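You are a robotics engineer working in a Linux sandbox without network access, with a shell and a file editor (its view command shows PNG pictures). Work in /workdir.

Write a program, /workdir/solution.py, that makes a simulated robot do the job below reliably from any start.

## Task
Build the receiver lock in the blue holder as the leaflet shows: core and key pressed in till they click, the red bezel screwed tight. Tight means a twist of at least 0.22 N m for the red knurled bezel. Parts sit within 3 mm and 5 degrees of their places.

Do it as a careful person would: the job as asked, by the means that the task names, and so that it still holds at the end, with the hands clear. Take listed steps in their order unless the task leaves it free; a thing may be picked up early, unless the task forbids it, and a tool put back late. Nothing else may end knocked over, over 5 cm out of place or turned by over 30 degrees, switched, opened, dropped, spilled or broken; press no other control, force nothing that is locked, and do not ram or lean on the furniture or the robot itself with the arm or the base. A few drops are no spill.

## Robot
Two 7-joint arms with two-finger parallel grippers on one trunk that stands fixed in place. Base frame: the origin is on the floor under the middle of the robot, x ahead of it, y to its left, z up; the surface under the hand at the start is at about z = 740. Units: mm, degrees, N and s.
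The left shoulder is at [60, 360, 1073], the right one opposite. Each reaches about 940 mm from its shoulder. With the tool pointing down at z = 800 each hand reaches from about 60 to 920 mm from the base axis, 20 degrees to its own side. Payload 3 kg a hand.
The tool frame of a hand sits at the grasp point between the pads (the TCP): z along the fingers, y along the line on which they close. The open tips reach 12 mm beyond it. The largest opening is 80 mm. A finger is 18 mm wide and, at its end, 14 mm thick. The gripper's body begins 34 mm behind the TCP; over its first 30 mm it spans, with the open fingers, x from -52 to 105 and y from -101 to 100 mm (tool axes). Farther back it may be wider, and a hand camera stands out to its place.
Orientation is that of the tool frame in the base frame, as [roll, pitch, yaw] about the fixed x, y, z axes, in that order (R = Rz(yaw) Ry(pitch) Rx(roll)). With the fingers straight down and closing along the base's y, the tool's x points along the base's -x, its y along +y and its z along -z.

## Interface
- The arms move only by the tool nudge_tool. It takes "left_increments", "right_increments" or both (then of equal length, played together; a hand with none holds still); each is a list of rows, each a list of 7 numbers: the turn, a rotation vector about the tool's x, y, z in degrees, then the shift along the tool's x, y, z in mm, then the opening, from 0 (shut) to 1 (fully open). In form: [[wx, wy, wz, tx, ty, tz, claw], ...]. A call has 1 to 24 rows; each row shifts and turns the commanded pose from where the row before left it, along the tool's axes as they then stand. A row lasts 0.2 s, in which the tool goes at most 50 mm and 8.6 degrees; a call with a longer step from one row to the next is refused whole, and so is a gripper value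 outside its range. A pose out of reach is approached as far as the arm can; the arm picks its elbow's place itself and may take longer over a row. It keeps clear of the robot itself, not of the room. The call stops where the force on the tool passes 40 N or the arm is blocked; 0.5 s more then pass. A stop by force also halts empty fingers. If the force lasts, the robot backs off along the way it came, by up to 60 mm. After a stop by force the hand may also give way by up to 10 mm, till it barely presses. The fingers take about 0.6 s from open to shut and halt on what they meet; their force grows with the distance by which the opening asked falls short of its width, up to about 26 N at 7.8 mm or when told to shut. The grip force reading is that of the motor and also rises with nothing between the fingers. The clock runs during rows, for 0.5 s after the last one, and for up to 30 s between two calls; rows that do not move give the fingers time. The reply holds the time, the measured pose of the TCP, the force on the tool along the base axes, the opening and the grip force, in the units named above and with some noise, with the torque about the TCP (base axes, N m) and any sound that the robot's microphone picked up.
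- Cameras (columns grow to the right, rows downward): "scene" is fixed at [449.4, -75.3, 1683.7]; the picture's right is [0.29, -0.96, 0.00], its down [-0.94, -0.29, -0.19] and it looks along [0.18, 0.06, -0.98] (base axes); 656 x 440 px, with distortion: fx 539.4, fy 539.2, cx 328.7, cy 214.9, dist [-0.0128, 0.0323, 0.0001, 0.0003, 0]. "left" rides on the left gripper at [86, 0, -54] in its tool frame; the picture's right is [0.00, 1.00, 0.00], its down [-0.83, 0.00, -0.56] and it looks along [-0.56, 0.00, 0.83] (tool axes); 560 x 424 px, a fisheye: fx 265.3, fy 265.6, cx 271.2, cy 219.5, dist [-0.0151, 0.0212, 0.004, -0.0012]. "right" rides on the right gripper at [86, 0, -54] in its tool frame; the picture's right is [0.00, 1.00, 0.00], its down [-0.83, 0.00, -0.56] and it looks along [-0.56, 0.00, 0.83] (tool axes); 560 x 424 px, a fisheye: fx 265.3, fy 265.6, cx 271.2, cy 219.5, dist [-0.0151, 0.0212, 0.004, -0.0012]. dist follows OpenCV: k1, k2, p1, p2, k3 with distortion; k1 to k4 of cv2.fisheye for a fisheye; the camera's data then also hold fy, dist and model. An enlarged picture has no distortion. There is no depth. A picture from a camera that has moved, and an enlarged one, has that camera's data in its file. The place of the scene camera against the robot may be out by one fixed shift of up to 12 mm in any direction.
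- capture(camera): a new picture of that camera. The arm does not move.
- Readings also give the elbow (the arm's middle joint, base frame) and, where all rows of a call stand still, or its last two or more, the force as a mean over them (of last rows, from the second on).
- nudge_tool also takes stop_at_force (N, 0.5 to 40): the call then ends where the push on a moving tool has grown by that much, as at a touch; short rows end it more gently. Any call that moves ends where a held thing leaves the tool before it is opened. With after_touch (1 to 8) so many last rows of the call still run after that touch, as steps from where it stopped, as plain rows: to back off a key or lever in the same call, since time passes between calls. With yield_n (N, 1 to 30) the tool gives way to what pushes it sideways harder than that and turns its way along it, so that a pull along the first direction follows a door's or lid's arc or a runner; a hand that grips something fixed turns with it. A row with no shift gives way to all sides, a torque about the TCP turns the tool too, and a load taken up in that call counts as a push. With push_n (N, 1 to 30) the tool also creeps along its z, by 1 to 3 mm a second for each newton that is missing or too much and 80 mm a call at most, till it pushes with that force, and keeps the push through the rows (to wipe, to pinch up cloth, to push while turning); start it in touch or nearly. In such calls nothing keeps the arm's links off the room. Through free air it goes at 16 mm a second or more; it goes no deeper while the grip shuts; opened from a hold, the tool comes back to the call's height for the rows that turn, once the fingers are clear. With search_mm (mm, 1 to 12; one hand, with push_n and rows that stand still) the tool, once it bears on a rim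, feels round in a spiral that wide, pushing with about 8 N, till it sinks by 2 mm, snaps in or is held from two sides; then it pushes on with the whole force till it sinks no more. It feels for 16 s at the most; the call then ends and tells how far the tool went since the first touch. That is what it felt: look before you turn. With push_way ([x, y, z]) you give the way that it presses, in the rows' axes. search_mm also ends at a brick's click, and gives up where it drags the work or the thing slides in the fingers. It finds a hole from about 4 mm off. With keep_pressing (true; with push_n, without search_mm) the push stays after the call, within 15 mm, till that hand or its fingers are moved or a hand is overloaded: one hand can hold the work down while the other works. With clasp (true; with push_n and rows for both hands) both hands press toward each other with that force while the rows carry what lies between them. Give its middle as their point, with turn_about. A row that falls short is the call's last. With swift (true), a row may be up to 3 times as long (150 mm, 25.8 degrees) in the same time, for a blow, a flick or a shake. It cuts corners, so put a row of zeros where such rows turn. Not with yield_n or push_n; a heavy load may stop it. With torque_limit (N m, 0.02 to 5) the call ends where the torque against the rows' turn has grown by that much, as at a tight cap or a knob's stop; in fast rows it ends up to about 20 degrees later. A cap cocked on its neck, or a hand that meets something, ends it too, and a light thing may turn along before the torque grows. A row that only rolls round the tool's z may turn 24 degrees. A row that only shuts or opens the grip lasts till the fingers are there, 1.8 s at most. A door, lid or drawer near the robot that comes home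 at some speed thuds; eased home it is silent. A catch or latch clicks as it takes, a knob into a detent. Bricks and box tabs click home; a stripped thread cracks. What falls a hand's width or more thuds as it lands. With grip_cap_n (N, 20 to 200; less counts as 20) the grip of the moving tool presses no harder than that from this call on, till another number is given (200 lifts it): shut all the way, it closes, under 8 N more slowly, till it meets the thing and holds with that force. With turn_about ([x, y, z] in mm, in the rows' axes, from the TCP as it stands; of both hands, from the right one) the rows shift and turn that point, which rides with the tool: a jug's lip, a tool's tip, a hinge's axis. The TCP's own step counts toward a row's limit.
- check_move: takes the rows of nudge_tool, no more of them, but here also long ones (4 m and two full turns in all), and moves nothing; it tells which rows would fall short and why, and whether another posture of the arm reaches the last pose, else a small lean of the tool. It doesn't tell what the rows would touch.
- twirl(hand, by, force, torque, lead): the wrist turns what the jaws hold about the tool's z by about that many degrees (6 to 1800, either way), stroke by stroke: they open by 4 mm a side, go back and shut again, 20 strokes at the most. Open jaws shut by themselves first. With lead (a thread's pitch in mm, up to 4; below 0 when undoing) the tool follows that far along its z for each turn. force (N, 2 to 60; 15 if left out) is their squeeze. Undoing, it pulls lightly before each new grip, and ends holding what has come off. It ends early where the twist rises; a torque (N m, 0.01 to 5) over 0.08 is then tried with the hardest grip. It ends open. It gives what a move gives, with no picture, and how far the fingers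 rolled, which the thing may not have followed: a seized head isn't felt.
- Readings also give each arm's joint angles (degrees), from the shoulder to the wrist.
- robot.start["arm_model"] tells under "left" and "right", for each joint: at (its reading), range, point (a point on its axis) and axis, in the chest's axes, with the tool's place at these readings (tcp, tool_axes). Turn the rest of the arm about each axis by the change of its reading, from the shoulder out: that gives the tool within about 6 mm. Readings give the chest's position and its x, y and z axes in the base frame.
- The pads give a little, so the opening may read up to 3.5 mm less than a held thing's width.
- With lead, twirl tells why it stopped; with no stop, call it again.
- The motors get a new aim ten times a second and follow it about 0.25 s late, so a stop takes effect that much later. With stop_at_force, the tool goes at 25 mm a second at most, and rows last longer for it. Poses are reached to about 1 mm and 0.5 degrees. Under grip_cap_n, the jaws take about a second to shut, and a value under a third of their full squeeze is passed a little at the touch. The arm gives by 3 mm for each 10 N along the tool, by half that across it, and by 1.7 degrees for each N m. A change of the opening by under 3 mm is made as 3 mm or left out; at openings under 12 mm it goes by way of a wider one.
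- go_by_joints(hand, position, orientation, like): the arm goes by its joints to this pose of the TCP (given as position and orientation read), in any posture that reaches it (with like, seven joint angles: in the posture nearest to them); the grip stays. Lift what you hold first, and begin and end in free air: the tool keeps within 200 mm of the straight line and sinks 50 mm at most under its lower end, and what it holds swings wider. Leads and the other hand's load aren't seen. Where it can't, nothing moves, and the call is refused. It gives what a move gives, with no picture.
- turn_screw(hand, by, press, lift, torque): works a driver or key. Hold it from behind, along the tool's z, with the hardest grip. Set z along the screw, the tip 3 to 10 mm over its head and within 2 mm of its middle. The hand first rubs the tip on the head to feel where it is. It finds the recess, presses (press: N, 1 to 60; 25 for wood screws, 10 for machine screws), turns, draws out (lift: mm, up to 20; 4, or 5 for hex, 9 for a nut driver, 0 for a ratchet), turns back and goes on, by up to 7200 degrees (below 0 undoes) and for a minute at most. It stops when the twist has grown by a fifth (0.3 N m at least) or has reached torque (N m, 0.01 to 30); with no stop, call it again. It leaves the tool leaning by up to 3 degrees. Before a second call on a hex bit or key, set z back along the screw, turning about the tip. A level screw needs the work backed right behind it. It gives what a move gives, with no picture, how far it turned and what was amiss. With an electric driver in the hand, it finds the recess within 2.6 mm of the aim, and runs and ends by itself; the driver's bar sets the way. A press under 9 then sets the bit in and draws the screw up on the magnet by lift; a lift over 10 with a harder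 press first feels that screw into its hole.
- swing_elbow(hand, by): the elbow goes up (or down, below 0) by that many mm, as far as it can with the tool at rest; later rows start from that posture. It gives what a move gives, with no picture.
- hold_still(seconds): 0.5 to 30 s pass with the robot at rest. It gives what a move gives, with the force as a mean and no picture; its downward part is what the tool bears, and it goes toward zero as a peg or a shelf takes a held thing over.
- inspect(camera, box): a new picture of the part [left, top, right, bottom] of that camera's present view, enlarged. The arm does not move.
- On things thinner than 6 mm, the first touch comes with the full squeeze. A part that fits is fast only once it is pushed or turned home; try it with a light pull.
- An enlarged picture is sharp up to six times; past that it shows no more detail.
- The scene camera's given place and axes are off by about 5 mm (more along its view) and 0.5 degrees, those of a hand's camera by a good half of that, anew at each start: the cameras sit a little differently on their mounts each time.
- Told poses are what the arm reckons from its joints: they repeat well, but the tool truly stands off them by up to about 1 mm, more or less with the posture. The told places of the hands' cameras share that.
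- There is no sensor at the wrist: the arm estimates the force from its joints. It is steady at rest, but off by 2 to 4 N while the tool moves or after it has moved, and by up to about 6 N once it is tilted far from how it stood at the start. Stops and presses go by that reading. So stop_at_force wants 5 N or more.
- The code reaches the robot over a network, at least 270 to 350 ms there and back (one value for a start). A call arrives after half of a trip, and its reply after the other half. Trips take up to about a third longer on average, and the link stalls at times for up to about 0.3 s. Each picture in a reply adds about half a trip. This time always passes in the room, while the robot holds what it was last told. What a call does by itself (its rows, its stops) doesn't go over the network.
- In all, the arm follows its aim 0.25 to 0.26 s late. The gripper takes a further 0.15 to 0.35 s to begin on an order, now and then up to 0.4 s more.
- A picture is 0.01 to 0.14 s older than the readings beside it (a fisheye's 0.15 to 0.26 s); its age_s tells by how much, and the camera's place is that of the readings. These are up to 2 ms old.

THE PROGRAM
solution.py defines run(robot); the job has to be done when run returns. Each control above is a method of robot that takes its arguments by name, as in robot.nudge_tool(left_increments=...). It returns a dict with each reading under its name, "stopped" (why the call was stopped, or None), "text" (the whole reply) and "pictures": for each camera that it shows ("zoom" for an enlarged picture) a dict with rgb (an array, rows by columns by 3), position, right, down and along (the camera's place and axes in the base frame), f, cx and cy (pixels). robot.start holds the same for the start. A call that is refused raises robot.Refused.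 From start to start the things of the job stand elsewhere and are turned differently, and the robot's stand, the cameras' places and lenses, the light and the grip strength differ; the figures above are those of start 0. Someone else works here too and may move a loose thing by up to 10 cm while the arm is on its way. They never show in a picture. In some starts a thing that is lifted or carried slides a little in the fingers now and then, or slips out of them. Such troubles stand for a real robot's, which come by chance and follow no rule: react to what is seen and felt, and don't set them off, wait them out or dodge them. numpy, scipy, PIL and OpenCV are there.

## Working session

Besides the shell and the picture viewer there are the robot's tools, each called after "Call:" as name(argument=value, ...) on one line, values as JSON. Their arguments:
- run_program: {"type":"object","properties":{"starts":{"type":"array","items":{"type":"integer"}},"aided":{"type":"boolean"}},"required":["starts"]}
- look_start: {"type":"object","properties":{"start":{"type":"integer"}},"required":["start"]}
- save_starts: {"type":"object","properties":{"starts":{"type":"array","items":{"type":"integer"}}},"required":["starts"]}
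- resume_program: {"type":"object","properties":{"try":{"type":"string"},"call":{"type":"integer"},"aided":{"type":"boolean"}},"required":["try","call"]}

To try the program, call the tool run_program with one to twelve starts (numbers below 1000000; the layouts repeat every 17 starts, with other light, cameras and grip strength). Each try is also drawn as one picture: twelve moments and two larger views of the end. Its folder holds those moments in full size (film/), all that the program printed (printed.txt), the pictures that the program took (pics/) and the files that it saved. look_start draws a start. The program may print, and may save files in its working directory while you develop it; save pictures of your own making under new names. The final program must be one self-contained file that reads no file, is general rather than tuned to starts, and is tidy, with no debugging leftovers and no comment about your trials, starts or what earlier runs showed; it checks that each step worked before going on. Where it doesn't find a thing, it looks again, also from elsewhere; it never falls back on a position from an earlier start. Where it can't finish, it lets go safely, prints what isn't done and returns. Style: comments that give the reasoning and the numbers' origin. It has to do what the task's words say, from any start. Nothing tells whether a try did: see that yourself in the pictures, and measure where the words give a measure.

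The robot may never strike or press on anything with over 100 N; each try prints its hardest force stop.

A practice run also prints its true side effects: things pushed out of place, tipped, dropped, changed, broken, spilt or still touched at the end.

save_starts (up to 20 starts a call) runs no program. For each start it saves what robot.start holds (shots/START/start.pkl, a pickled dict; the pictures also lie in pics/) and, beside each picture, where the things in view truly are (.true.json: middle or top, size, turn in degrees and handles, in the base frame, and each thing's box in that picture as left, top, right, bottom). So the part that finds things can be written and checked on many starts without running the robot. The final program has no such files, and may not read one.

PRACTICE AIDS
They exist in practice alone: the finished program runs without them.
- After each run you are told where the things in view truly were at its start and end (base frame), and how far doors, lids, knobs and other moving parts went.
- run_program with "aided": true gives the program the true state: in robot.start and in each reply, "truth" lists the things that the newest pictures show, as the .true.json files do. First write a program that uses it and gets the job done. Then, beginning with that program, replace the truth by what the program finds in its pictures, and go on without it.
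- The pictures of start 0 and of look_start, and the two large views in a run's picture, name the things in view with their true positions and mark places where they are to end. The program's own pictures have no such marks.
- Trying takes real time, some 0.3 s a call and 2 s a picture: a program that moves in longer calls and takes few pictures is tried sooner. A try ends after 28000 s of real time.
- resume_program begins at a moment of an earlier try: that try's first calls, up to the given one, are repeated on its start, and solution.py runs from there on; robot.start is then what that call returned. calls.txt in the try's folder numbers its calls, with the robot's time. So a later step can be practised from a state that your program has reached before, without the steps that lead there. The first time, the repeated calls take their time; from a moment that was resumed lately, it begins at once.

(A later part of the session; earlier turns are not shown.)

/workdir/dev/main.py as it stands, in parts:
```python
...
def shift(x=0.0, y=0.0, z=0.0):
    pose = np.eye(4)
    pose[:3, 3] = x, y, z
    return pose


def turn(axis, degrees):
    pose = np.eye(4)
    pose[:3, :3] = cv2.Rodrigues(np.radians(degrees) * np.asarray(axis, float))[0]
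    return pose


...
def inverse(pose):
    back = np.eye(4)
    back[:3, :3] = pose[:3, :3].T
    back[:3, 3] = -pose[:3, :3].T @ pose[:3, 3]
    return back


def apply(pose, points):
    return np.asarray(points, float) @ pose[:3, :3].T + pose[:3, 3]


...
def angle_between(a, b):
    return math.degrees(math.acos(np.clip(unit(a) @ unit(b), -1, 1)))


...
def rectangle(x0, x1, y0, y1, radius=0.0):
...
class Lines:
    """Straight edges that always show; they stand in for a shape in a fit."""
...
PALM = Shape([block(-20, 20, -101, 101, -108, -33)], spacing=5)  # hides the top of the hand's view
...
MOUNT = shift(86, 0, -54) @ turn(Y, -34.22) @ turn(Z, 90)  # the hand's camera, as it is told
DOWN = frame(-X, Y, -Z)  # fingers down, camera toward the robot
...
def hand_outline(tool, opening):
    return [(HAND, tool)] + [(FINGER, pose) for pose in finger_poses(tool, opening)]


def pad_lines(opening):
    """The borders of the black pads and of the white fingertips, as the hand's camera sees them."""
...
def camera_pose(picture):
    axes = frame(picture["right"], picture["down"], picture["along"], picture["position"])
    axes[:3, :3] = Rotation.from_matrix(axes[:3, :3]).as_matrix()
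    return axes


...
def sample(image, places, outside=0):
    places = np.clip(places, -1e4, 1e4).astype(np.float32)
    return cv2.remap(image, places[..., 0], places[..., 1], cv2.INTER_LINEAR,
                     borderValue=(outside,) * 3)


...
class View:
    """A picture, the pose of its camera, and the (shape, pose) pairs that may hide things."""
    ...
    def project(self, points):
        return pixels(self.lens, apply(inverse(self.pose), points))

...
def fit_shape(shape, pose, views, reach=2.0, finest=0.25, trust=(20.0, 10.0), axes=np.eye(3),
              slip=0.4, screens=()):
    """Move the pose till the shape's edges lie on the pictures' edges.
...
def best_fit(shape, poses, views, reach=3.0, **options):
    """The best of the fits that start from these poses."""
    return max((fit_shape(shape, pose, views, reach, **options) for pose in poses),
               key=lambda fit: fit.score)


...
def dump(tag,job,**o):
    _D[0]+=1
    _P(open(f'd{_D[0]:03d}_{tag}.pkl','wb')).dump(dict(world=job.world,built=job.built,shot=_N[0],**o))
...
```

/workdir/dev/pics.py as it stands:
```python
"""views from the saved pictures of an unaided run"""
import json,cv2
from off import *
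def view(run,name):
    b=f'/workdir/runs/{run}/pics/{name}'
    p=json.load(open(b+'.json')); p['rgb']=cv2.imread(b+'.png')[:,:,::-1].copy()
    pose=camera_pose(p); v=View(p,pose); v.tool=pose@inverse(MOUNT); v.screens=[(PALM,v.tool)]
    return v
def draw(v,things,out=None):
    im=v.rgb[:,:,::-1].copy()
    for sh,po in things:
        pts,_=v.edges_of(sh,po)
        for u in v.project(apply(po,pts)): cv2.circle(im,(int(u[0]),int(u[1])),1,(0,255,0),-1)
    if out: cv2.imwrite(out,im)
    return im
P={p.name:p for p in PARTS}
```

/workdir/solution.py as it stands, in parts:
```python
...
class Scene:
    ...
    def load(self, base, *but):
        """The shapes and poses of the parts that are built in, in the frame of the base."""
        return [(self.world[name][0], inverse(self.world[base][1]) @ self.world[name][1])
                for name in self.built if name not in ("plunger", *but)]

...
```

View /tmp/m.png

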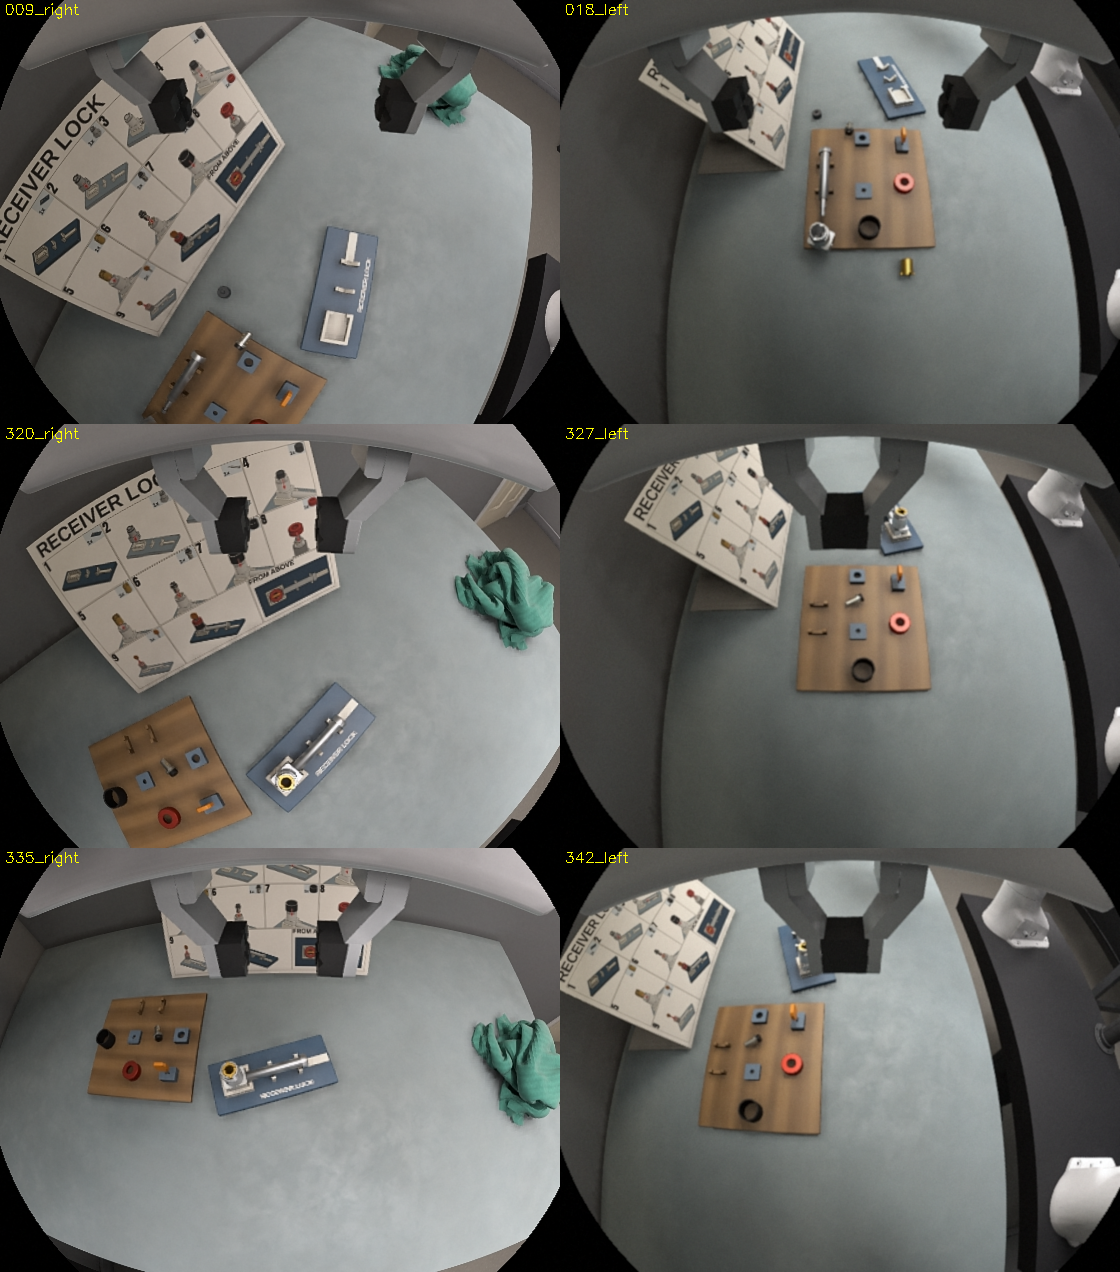

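```bash
cd /workdir; python3 - <<'E'
import json,glob
for k in range(17):
    got={}
    for f in glob.glob(f'shots/{k}/pics/*.true.json'):
        d=json.load(open(f))
        for t in (d if isinstance(d,list) else d.get('things',d)):
            if 'leaflet' in t['name']: got=t
    print(k,{a:b for a,b in got.items() if a not in('box','name')})
E
sed -n 220,362p solution.py
```

```text
0 {}
1 {}
2 {}
3 {}
4 {'centre': [913.0, -105.0, 873.0], 'size': [420.0, 193.0, 265.0], 'yaw': -92.0, 'tilt': 0, 'foot_top_z': [740.0, 1005.0]}
5 {}
6 {}
7 {}
8 {'centre': [919.0, -183.0, 873.0], 'size': [420.0, 193.0, 265.0], 'yaw': -90.0, 'tilt': 0, 'foot_top_z': [740.0, 1005.0]}
9 {}
10 {}
11 {}
12 {'centre': [909.0, 17.0, 873.0], 'size': [420.0, 193.0, 265.0], 'yaw': -88.0, 'tilt': 0, 'foot_top_z': [740.0, 1005.0]}
13 {}
14 {}
15 {}
16 {'centre': [959.0, 50.0, 873.0], 'size': [420.0, 193.0, 265.0], 'yaw': -92.0, 'tilt': 0, 'foot_top_z': [740.0, 1005.0]}
class Shape:
    """Solids less cuts.

    The spacing is that of the edge points and sets the detail. The period is the turn about z
    after which the shape looks the same; it is 0 for a round one.
    """

    def __init__(self, solids, spacing=0.8, period=360):
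        self.solids, self.spacing, self.period = solids, spacing, period
        self.low = np.min([s.low for s in solids if not s.cut], axis=0)
        self.high = np.max([s.high for s in solids if not s.cut], axis=0)
        self.middle = (self.low + self.high) / 2
        self.radius = np.linalg.norm(self.high - self.low) / 2

    def distance(self, points):
        distance = np.min([s.distance(points) for s in self.solids if not s.cut], axis=0)
        for solid in self.solids:
            if solid.cut:
                distance = np.maximum(distance, -solid.distance(points))
        return distance

    def on_surface(self, points):
        return np.abs(self.distance(points)) < 0.3

    @cached_property
    def skin(self):
        points = np.vstack([s.skin(2.5 * self.spacing) for s in self.solids if not s.cut])
        return points[self.on_surface(points)]

    @cached_property
    def creases(self):
        rows = np.vstack([s.edges(self.spacing) for s in self.solids if not s.blunt])
        for solid in self.solids:
            if solid.cut:
                rows = rows[(rows[:, 12] == ALWAYS) | (solid.distance(rows[:, :3]) > -0.07)]
        points = rows[:, :3]
        # Where two solids join flush, or a cut runs out into the air, nothing is to be seen:
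        # there the distance is the same on both sides of the line, across it and in depth.
        across = [rows[:, 6:9], rows[:, 9:12]]
        bend = sum(self.distance(points + 0.7 * n) + self.distance(points - 0.7 * n)
                   - 2 * self.distance(points) for n in across)
        sharp = (np.abs(bend) > 0.08) | (rows[:, 12] == SMOOTH)
        return rows[self.on_surface(points) & sharp]

    @cached_property
    def flanks(self):
        """The outer faces of the turned solids, whose contours depend on the viewpoint."""
        rows = [s.meridian(self.spacing) for s in self.solids if not s.span and not s.cut]
        rows = np.vstack(rows) if rows else np.zeros((0, 6))
        return rows[rows[:, 4] > 0.1]

    @cached_property
    def voxels(self):
        """What is solid, shrunk so far that a grazing line of sight passes."""
        cell = 0.4 * self.spacing
        solid = np.zeros(np.ceil((self.high - self.low) / cell).astype(int) + 1, bool)
        for part in sorted(self.solids, key=lambda s: s.cut):
            first = np.maximum((part.low - self.low) / cell - 1, 0).astype(int)
            last = np.minimum((part.high - self.low) / cell + 2, solid.shape).astype(int)
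            for x in range(first[0], last[0], 16):  # in slabs, to save memory
                box = np.s_[x:min(x + 16, last[0]), first[1]:last[1], first[2]:last[2]]
                depth = -part.distance(np.mgrid[box].reshape(3, -1).T * cell + self.low)
                depth = depth.reshape(solid[box].shape)
                if part.cut:
                    solid[box] &= depth < -0.8 * cell
                else:
                    solid[box] |= depth > 0.8 * cell
        return cell, solid

    def hides(self, points, eye):
        """Whether this shape lies between each point and the eye."""
        rays = unit(eye - points) + 1e-9
        a, b = (self.low - points) / rays, (self.high - points) / rays
        enter = np.maximum(np.minimum(a, b).max(axis=1), 0)
        leave = np.minimum(np.maximum(a, b).min(axis=1), np.linalg.norm(eye - points, axis=1))
        covered, crossing = np.zeros(len(points), bool), enter < leave
        if crossing.any():
            cell, solid = self.voxels
            enter, leave = enter[crossing, None], leave[crossing, None]
            count = min(60, 2 + int((leave - enter).max() / self.spacing))
            along = enter + (leave - enter) * stations(count, 1) ** 1.3
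            samples = points[crossing, None] + along[..., None] * rays[crossing, None]
            index = np.rint((samples - self.low) / cell).astype(int)
            covered[crossing] = solid[index[..., 0], index[..., 1], index[..., 2]].any(axis=1)
        return covered

    def edges_from(self, eye):
        """Points and directions of the edges and contours that show from there."""
        rows = self.creases
        sight = eye - rows[:, :3]
        facing = sum((sight * rows[:, k:k + 3]).sum(axis=1) > 0 for k in (6, 9))
        shown = np.choose(rows[:, 12].astype(int), [facing > 0, facing == 2, facing == 1, True])
        found = [rows[shown, :6]]
        r, z, dr, dz, nr, nz = self.flanks.T
        cosine = (r - nz * (eye[2] - z) / nr) / max(math.hypot(eye[0], eye[1]), 1e-6)
        for side in (-1, 1):
            a = math.atan2(eye[1], eye[0]) + side * np.arccos(np.clip(cosine, -1, 1))
            c, s = np.cos(a), np.sin(a)
            found.append(np.stack([r * c, r * s, z, dr * c, dr * s, dz], 1)[np.abs(cosine) < 1])
        found = np.vstack(found)
        found = found[~self.hides(found[:, :3], eye)]
        return found[:, :3], found[:, 3:]


class Lines:
    """Straight edges that always show; they stand in for a shape in a fit."""

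    def __init__(self, ends, spacing):
        self.spacing = spacing
        self.rows = np.array([[*(a + s * (b - a)), *unit(b - a)] for a, b in np.array(ends, float)
                              for s in stations(np.linalg.norm(b - a), spacing)])
        self.middle = self.rows[:, :3].mean(axis=0)

    def edges_from(self, _eye):
        return self.rows[:, :3], self.rows[:, 3:]


class Group:
    """(shape, pose) pairs that move as one; they stand in for a shape in a fit."""

    def __init__(self, members):
        self.members, self.spacing = members, members[0][0].spacing
        self.middle = np.mean([apply(pose, shape.middle) for shape, pose in members], axis=0)

    def edges_from(self, eye):
        found = []
        for shape, pose in self.members:
            points, directions = shape.edges_from(apply(inverse(pose), eye))
            points, directions = apply(pose, points), directions @ pose[:3, :3].T
            shown = ~hidden([m for m in self.members if m[0] is not shape], points, eye)
            found.append(np.hstack([points, directions])[shown])
        found = np.vstack(found)
        return found[:, :3], found[:, 3:]


def hidden(things, points, eye):
    """Whether any of the (shape, pose) pairs lies between each point and the eye."""
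    covered = np.zeros(len(points), bool)
    for shape, pose in things:
        back = inverse(pose)
        covered[~covered] = shape.hides(apply(back, points[~covered]), apply(back, eye))
    return covered
```

```bash
cd /workdir/dev; cat > surveys.py <<'E'
"""all survey rounds of unaided runs, as views"""
from pics import *
import os,pickle
def load(run,name):
    b=f'/workdir/runs/{run}/pics/{name}'
    p=json.load(open(b+'.json')); p['rgb']=cv2.imread(b+'.png')[:,:,::-1].copy(); return p
def names(run): return sorted(os.path.basename(f)[:-4] for f in glob.glob(f'/workdir/runs/{run}/pics/*.png'))
def mounts(run):
    f=f'/tmp/mount_{run}.pkl'
    if not os.path.exists(f):
        M={}
        for s,n in zip(('right','left'),[n for n in names(run) if 'zoom' in n][:2]):
            v=view(run,n); v.screens=[]
            starts=[v.tool@shift(*o) for o in product(range(-9,10,3),repeat=3)]
            fit=best_fit(pad_lines(79.9),starts,[v],2.5,finest=0.3,trust=(0.01,5),slip=0.01)
            M[s]=inverse(fit.pose)@v.tool@MOUNT
        pickle.dump(M,open(f,'wb'))
    return pickle.load(open(f,'rb'))
def group(run,k,side):
    M=mounts(run)[side]; ps=[load(run,f'{k:03d}_{side}')]+[load(run,f'{k+i:03d}_zoom') for i in range(1,5)]
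    tool=camera_pose(ps[0])@inverse(MOUNT); v=View(ps[0],tool@M)
    def dark(o):
        pts=np.array([(8.6,s*(o/2+y),z) for s in(-1,1) for y in (2,4.5,7) for z in (-3,1,5)])
        out=np.array([(8.6,s*(o/2+12),z) for s in(-1,1) for z in (-3,1,5)])
        g=lambda q: sample(v.rgb,v.project(apply(tool,q))[None]).mean()
        return g(pts)-g(out)
    o=min(range(0,81,1),key=dark)
    spot=shift(440,-500 if side=='left' else 500,1030)@DOWN
    vs=[]
    for p in ps:
        w=View(p,tool@M,[(PALM,tool),*hand_outline(tool,o)[1:],*hand_outline(spot,40)]); w.tool=tool; w.opening=o; vs.append(w)
    for w in vs: w.grey=np.median([t.rgb[::8,::8] for t in vs[1:]],axis=(0,1,2))
    return vs
def rounds(run):
    """(right k, left k) pairs"""
    ws=[(int(n[:3]),n[4:]) for n in names(run) if n[4:] in('left','right') and n[:3]!='000']
    return [(a[0],b[0]) for a,b in zip(ws,ws[1:]) if a[1]=='right' and b[1]=='left' and b[0]-a[0]<14]
RUNS=sorted(os.path.basename(d) for r in ('025','033','040','044','045') for d in glob.glob(f'/workdir/runs/{r}_start*') if os.path.isdir(d+'/pics'))
def layout(run): return int(run.split('start')[1])%17
if __name__=='__main__':
    for run in RUNS[int(sys.argv[1])::2]: mounts(run); print(run,layout(run),rounds(run),flush=True)
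E
export OMP_NUM_THREADS=1 OPENBLAS_NUM_THREADS=1; time (python3 surveys.py 0 > /tmp/a0 & python3 surveys.py 1 > /tmp/a1; wait); cat /tmp/a0 /tmp/a1 | sort | cut -c1-150; cat /tmp/a0 /tmp/a1 | grep -o "(" | wc -l
```

```text
025_start36 2 [(9, 17)]
025_start37 3 [(9, 18), (196, 203)]
025_start40 6 [(9, 17), (305, 313)]
025_start43 9 [(9, 17), (313, 321)]
025_start44 10 [(9, 18)]
025_start46 12 [(9, 17)]
025_start48 14 [(9, 18), (271, 278), (299, 307), (327, 334), (346, 353), (361, 368), (380, 387), (395, 402), (414, 421), (441, 448), (456, 463), (471,
025_start49 15 [(9, 17), (238, 245), (253, 260), (281, 288), (296, 303), (311, 318), (326, 333), (340, 348), (355, 363), (375, 382), (389, 397), (404,
033_start74 6 [(9, 17), (291, 298)]
033_start75 7 [(9, 18), (125, 133), (150, 158), (170, 178), (287, 295)]
033_start76 8 [(9, 18)]
033_start77 9 [(9, 17), (156, 164), (293, 301)]
033_start78 10 [(9, 18), (169, 176), (308, 316), (533, 541)]
033_start79 11 [(9, 18)]
033_start80 12 [(9, 17), (104, 112)]
033_start81 13 [(9, 18), (144, 152), (182, 189)]
040_start100 15 [(9, 17), (402, 409), (462, 469)]
040_start101 16 [(9, 17)]
040_start102 0 [(9, 17), (325, 333)]
040_start103 1 [(9, 18)]
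040_start104 2 [(9, 17)]
040_start105 3 [(9, 17), (159, 166), (531, 538)]
040_start106 4 [(9, 17), (96, 104), (143, 150), (337, 344), (371, 379), (399, 406), (431, 438), (451, 458), (479, 486), (493, 500), (508, 515), (542, 
040_start107 5 [(9, 18)]
040_start108 6 [(9, 18), (343, 350), (389, 396), (416, 423)]
040_start109 7 [(9, 18)]
044_start116 14 [(9, 17), (290, 298)]
044_start117 15 [(9, 17)]
044_start118 16 [(9, 17), (155, 162)]
044_start119 0 [(9, 18)]
044_start120 1 [(9, 18), (263, 270), (293, 300), (394, 401), (409, 416)]
044_start121 2 [(9, 18)]
044_start122 3 [(9, 18), (373, 380), (408, 415)]
044_start123 4 [(9, 17)]
044_start124 5 [(9, 17)]
044_start125 6 [(9, 18), (299, 306)]
045_start126 7 [(9, 17), (222, 230)]
045_start127 8 [(9, 18), (59, 67), (320, 327), (335, 342)]
045_start128 9 [(9, 18), (48, 56), (127, 135), (163, 171)]
045_start129 10 [(9, 18)]
045_start130 11 [(9, 17), (146, 153)]
045_start131 12 [(9, 17), (174, 181)]
045_start132 13 [(9, 18)]
045_start133 14 [(9, 17)]
045_start134 15 [(9, 17), (99, 106), (136, 144), (269, 276), (394, 401), (413, 420), (428, 435)]
045_start135 16 [(9, 17)]
144
real	1m57.654s
user	3m52.497s
sys	0m0.686s
```

```bash
cd /workdir/dev; cat > t62.py <<'E'
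from surveys import *
run='045_start127'
true=shift(919,-183,740)@turn(Z,-90)
ims=[]
H=math.hypot(134.5,265)
for k,s,i in ((9,'right',0),(320,'right',0),(18,'left',0),(342,'left',0)):
    v=group(run,k,s)[i]
    a,b=np.meshgrid(np.arange(-240,240,0.75),np.arange(H+25,-25,-0.75))
    pts=np.stack([a,-96.5+b*134.5/H,b*265/H],-1)
    im=sample(v.rgb,v.project(apply(true,pts)))[:,:,::-1].copy()
    for x in range(-200,201,50): cv2.line(im,(int((x+240)/.75),0),(int((x+240)/.75),12),(0,0,255),1)
    for y in range(0,301,50): cv2.line(im,(0,int((H+25-y)/.75)),(12,int((H+25-y)/.75)),(0,0,255),1)
    cv2.rectangle(im,(40,int(25/.75)),(600,int((H+25)/.75)),(0,255,0),1)
    ims.append(im); print(v.opening)
cv2.imwrite('/tmp/m.png',np.vstack([np.hstack(ims[:2]),np.hstack(ims[2:])]))
E
python3 t62.py
```

```text
77
32
78
7
```

View /tmp/m.png

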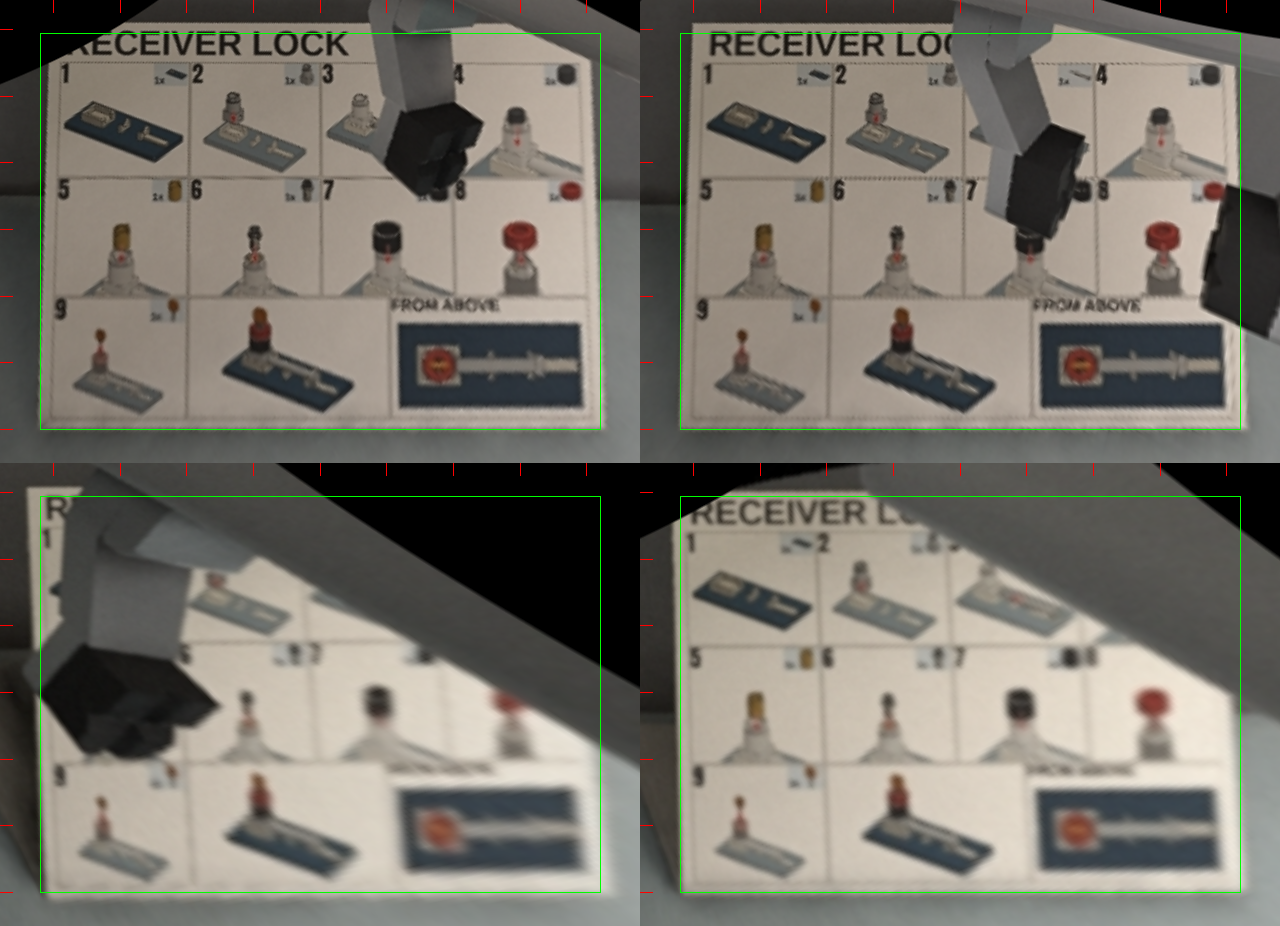

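```bash
cd /workdir/dev; cat > t63.py <<'E'
from surveys import *
TRUE={4:(913,-105,-92),8:(919,-183,-90),12:(909,17,-88),16:(959,50,-92),15:(918,-48,-91),7:(911,-131,-89),13:(914,-5,-88)}
def loop(x0,x1,y0,y1):
    c=[(x,y,0) for x,y in rectangle(x0,x1,y0,y1)]; return list(zip(c,c[1:]+c[:1]))
sheet=Lines(loop(-210,210,0,297),4)
ims=[]
for run in ('045_start127','044_start123','045_start131','044_start118','045_start126','045_start132'):
    x,y,a=TRUE[layout(run)]; true=shift(x,y,740)@turn(Z,a)
    vs=[v for r in rounds(run) for k,s in zip(r,('right','left')) for v in group(run,k,s)]
    p=true@shift(0,-96.5,0)@turn(X,60)
    f=fit_shape(sheet,p,vs,reach=14,finest=1,trust=(10,20),slip=1.5)
    rel=inverse(true)@f.pose
    print(run,round(f.share,2),rel[:3,3],'top',apply(rel,[0,297,0]),'lean',angle_between(rel[:3,1],Y))
    v=vs[0]; a,b=np.meshgrid(np.arange(-240,240,0.75),np.arange(322,-25,-0.75))
    im=sample(v.rgb,v.project(apply(f.pose,np.stack([a,b,0*a],-1))))[:,:,::-1].copy()
    for x in range(-200,201,50): cv2.line(im,(int((x+240)/.75),0),(int((x+240)/.75),12),(0,0,255),1)
    cv2.rectangle(im,(40,int(25/.75)),(600,int(322/.75)),(0,255,0),1); ims.append(im)
cv2.imwrite('/tmp/m.png',np.vstack([np.hstack(ims[:2]),np.hstack(ims[2:4])]))
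E
python3 t63.py
```

```text
045_start127 0.84 [  1.2  -97.25   4.38] top [ -0.47  50.03 262.28] lean 60.27231440886646Traceback (most recent call last):
  File "/workdir/dev/t63.py", line 9, in <module>
    vs=[v for r in rounds(run) for k,s in zip(r,('right','left')) for v in group(run,k,s)]
                                                                           ~~~~~^^^^^^^^^
  File "/workdir/dev/surveys.py", line 20, in group
    M=mounts(run)[side]; ps=[load(run,f'{k:03d}_{side}')]+[load(run,f'{k+i:03d}_zoom') for i in range(1,5)]
                                                           ~~~~^^^^^^^^^^^^^^^^^^^^^^^
  File "/workdir/dev/surveys.py", line 6, in load
    p=json.load(open(b+'.json')); p['rgb']=cv2.imread(b+'.png')[:,:,::-1].copy(); return p
                ~~~~^^^^^^^^^^^
FileNotFoundError: [Errno 2] No such file or directory: '/workdir/runs/044_start123/pics/021_zoom.json'
```

View /tmp/m.png

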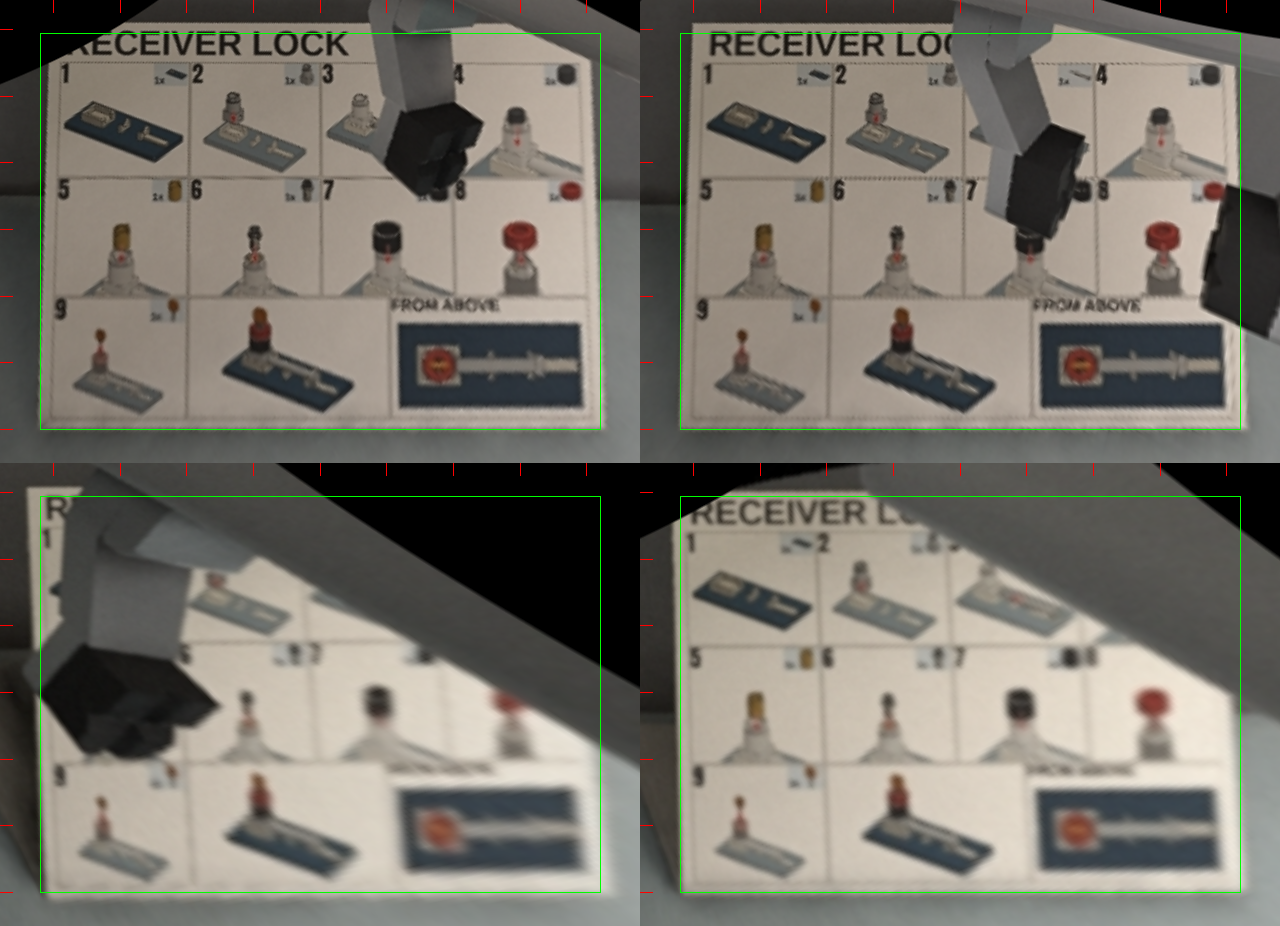

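```bash
cd /workdir/dev; python3 - <<'E'
s=open('surveys.py').read()
s=s.replace("ps=[load(run,f'{k:03d}_{side}')]+[load(run,f'{k+i:03d}_zoom') for i in range(1,5)]","ns=names(run); i=ns.index(f'{k:03d}_{side}'); ps=[load(run,n) for n in ns[i:i+5]]")
open('surveys.py','w').write(s)
E
python3 t63.py
```

```text
045_start127 0.84 [  1.2  -97.25   4.38] top [ -0.47  50.03 262.28] lean 60.27231440886646
044_start123 0.85 [  0.05 -96.97   7.68] top [ -1.11  51.67 264.8 ] lean 59.967719535794394
045_start131 0.89 [  -1.34 -100.25   12.24] top [  0.5   55.44 265.16] lean 58.38485581362722
044_start118 0.84 [ -2.42 -98.3   14.81] top [ -0.72  57.07 267.92] lean 58.45867253866647
045_start126 0.89 [ -0.83 -96.67   7.17] top [ -1.47  51.72 264.44] lean 60.025494109470294
045_start132 0.85 [  -4.11 -100.55   11.38] top [ -2.41  52.48 265.91] lean 58.98394579777719
```

View /tmp/m.png

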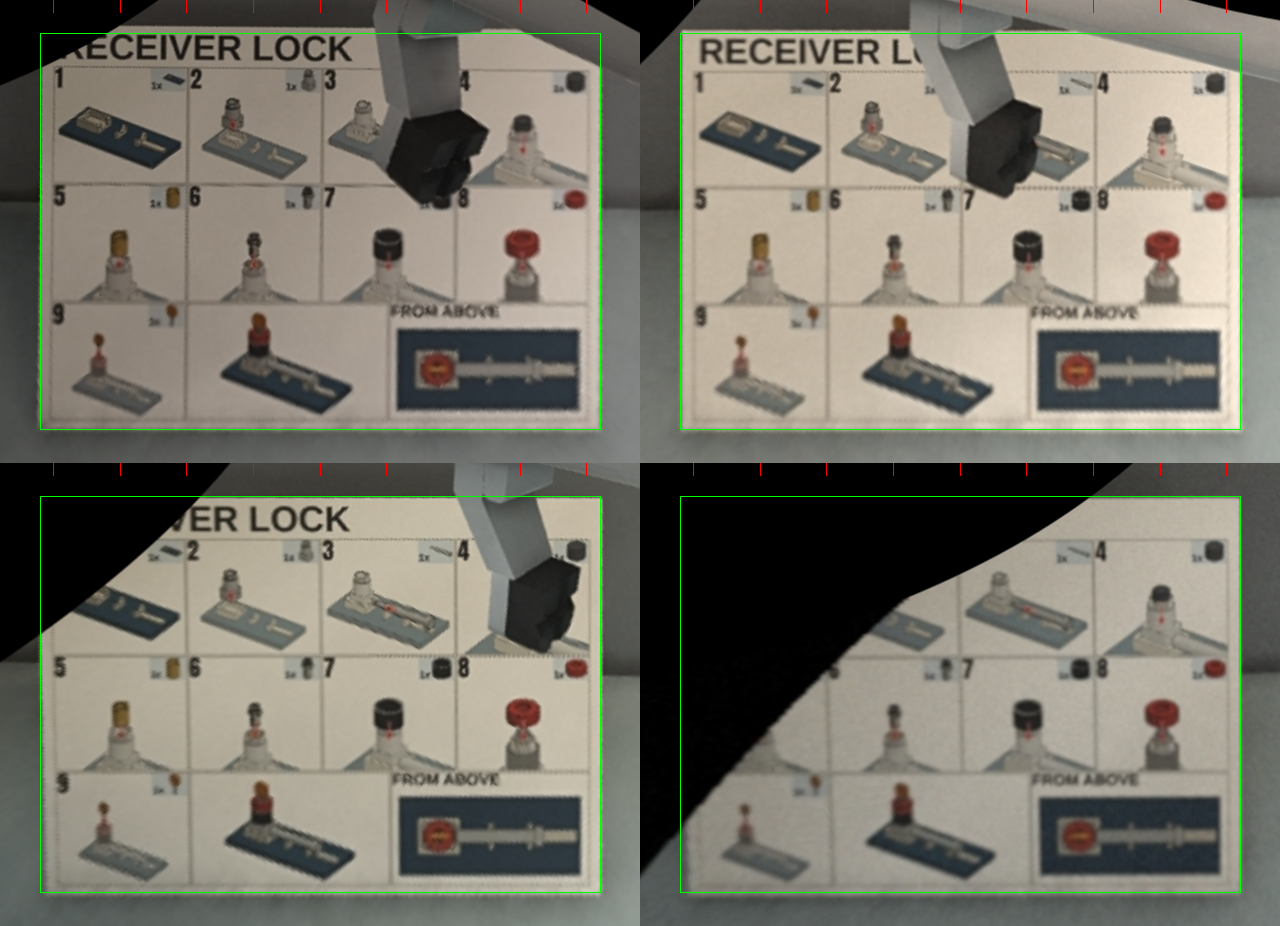

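```bash
cd /workdir/dev; grep -n "LEAFLET" p[0-9]*_*.py | cut -c1-170; grep -n "def find_furniture" -A26 p7*.py; grep -n "def survey" -A22 p7*.py; grep -n "def examine" -A18 p7*.py; cat ed.py
```

```text
p2_models.py:43:LEAFLET = Shape([Solid([(-96.5, 0), (96.5, 0), (38, 265)], (-210, 210), ALONG_X)], spacing=6)
p4_search.py:47:    if shape is LEAFLET:  # it faces the robot, and only its foot lies on the table
p4_search.py:91:        printed = [(LABEL, pose) for pose in holders] + [f for f in fixtures if f[0] is LEAFLET]
p7_scene.py:180:        leaflet = find_fixture(LEAFLET, views)
p7_scene.py:182:            self.world["leaflet"] = (LEAFLET, leaflet.pose)
179:    def find_furniture(self, views):
180-        leaflet = find_fixture(LEAFLET, views)
181-        if leaflet.share > 0.18:
182-            self.world["leaflet"] = (LEAFLET, leaflet.pose)
183-        board = find_fixture(BOARD, views, [self.world["leaflet"]])
184-        if board.share > 0.3:
185-            self.world["board"] = (BOARD, board.pose)
186-        log("fixtures", *[(round(float(f.share), 2), f.pose[:2, 3].round().tolist(), round(heading(f.pose[:3, 0]))) for f in (leaflet, board)])
187-
188-    def find_holder(self, views):
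189-        """Returns whether the holder was found."""
190-        dump("holder", self, views=views)
191-        holder = find_fixture(HOLDER, views, [self.world["leaflet"]], self.load("holder"))
192-        log("fixtures holder", holder.share, holder.length, holder.pose[:2, 3], heading(holder.pose[:3, 0]))
193-        if holder.share < 0.27:
194-            return False
195-        self.put_holder(holder.pose)
196-        return True
197-
198-    def hints(self, part):
199-        """Likely poses of a loose part: where it was last seen, and its place on the board."""
200-        poses = [self.world[part.name][1]] if part.name in self.world else []
201-        if part.shape is BOOT and "core" in self.built:  # or cocked on the shell's shoulder
202-            poses += [self.home(part) @ turn(Z, bearing) @ shift(15, 0, 26) @ turn(Y, -12)
203-                      @ shift(-15) for bearing in range(0, 360, 60)]
204-        return poses + [self.world["board"][1] @ pose for pose in BOARD_PLACES.get(part.name, ())
205-                        if "board" in self.world]
162:    def survey(self, part):
163-        """Look over the table from high above, from more places till the part and holder show."""
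164-        for arm in self.arms:  # with the part in hand, only the holder is wanted
165-            if arm.held and self.find_holder(
166-                    self.overview(arm, middle_of(self.world["holder"]), 330)):
167-                return
168-        wide, tiles = [], []
169-        for stations, least in zip(STATIONS, (0.2, 0.2, 0.1)):  # at last, faint hopes count too
170-            for arm, station in zip(self.arms, stations):
171-                views = self.overview(arm, np.array([*station, TABLE_Z]), 430)
172-                wide, tiles = wide + views[:1], tiles + views[1:]
173-            dump("survey", self, wide=wide, tiles=tiles, part=part, truth=arm.readings.get("truth"))
174-            self.find_furniture(wide + tiles)
175-            if self.find_holder(wide + tiles) and self.find_parts(tiles, part, least):
176-                return
177-        raise Moved(f"the holder or the {part.name} is nowhere to be seen")
178-
179-    def find_furniture(self, views):
180-        leaflet = find_fixture(LEAFLET, views)
181-        if leaflet.share > 0.18:
182-            self.world["leaflet"] = (LEAFLET, leaflet.pose)
183-        board = find_fixture(BOARD, views, [self.world["leaflet"]])
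184-        if board.share > 0.3:
221:    def examine(self, part):
222-        """Look at a loose part from close by, from above and aslant."""
223-        middle, axis = middle_of(self.world[part.name]), self.world[part.name][1][:3, 2]
224-        arm = self.arms[int(middle[1] > 0)]
225-        arm.other.park()
226-        views, sights = [], (-Z, 0.75 * self.bearing() - Z)
227-        if part.shape is PIN:  # it mirrors the table; only from the side its shadow sets it off
228-            sights = [side * np.cross(axis, Z) + 0.3 * (self.bearing() - X) - Z
229-                      for side in (-0.7, 0.7)]
230-        for sight in sights:
231-            arm.face(middle, 150 + part.shape.radius, sight)
232-            views.append(arm.photograph(middle, part.shape.radius + 20))
233-        dump("examine", self, views=views, part=part, truth=truth(arm, part.name))
234-        log("truly", truth(arm, part.name))
235-        self.locate(part, views)
236-
237-    def locate(self, part, views):
238-        """Find a loose part's pose in close views, and that of the fixtures next to it."""
239-        shape, pose = self.world[part.name]
def sub(f,a,b):
    import glob
    f=glob.glob('/workdir/dev/'+f+'_*.py')[0]
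    s=open(f).read(); assert s.count(a)==1,(f,a,s.count(a))
    open(f,'w').write(s.replace(a,b))
def between(f,a,z,b):
    """replace from a up to (not including) z"""
    import glob
    f=glob.glob('/workdir/dev/'+f+'_*.py')[0]
    s=open(f).read(); assert s.count(a)==1,(f,a,s.count(a))
    i=s.index(a); j=s.index(z,i+1) if z else len(s)
    open(f,'w').write(s[:i]+b+s[j:])
```

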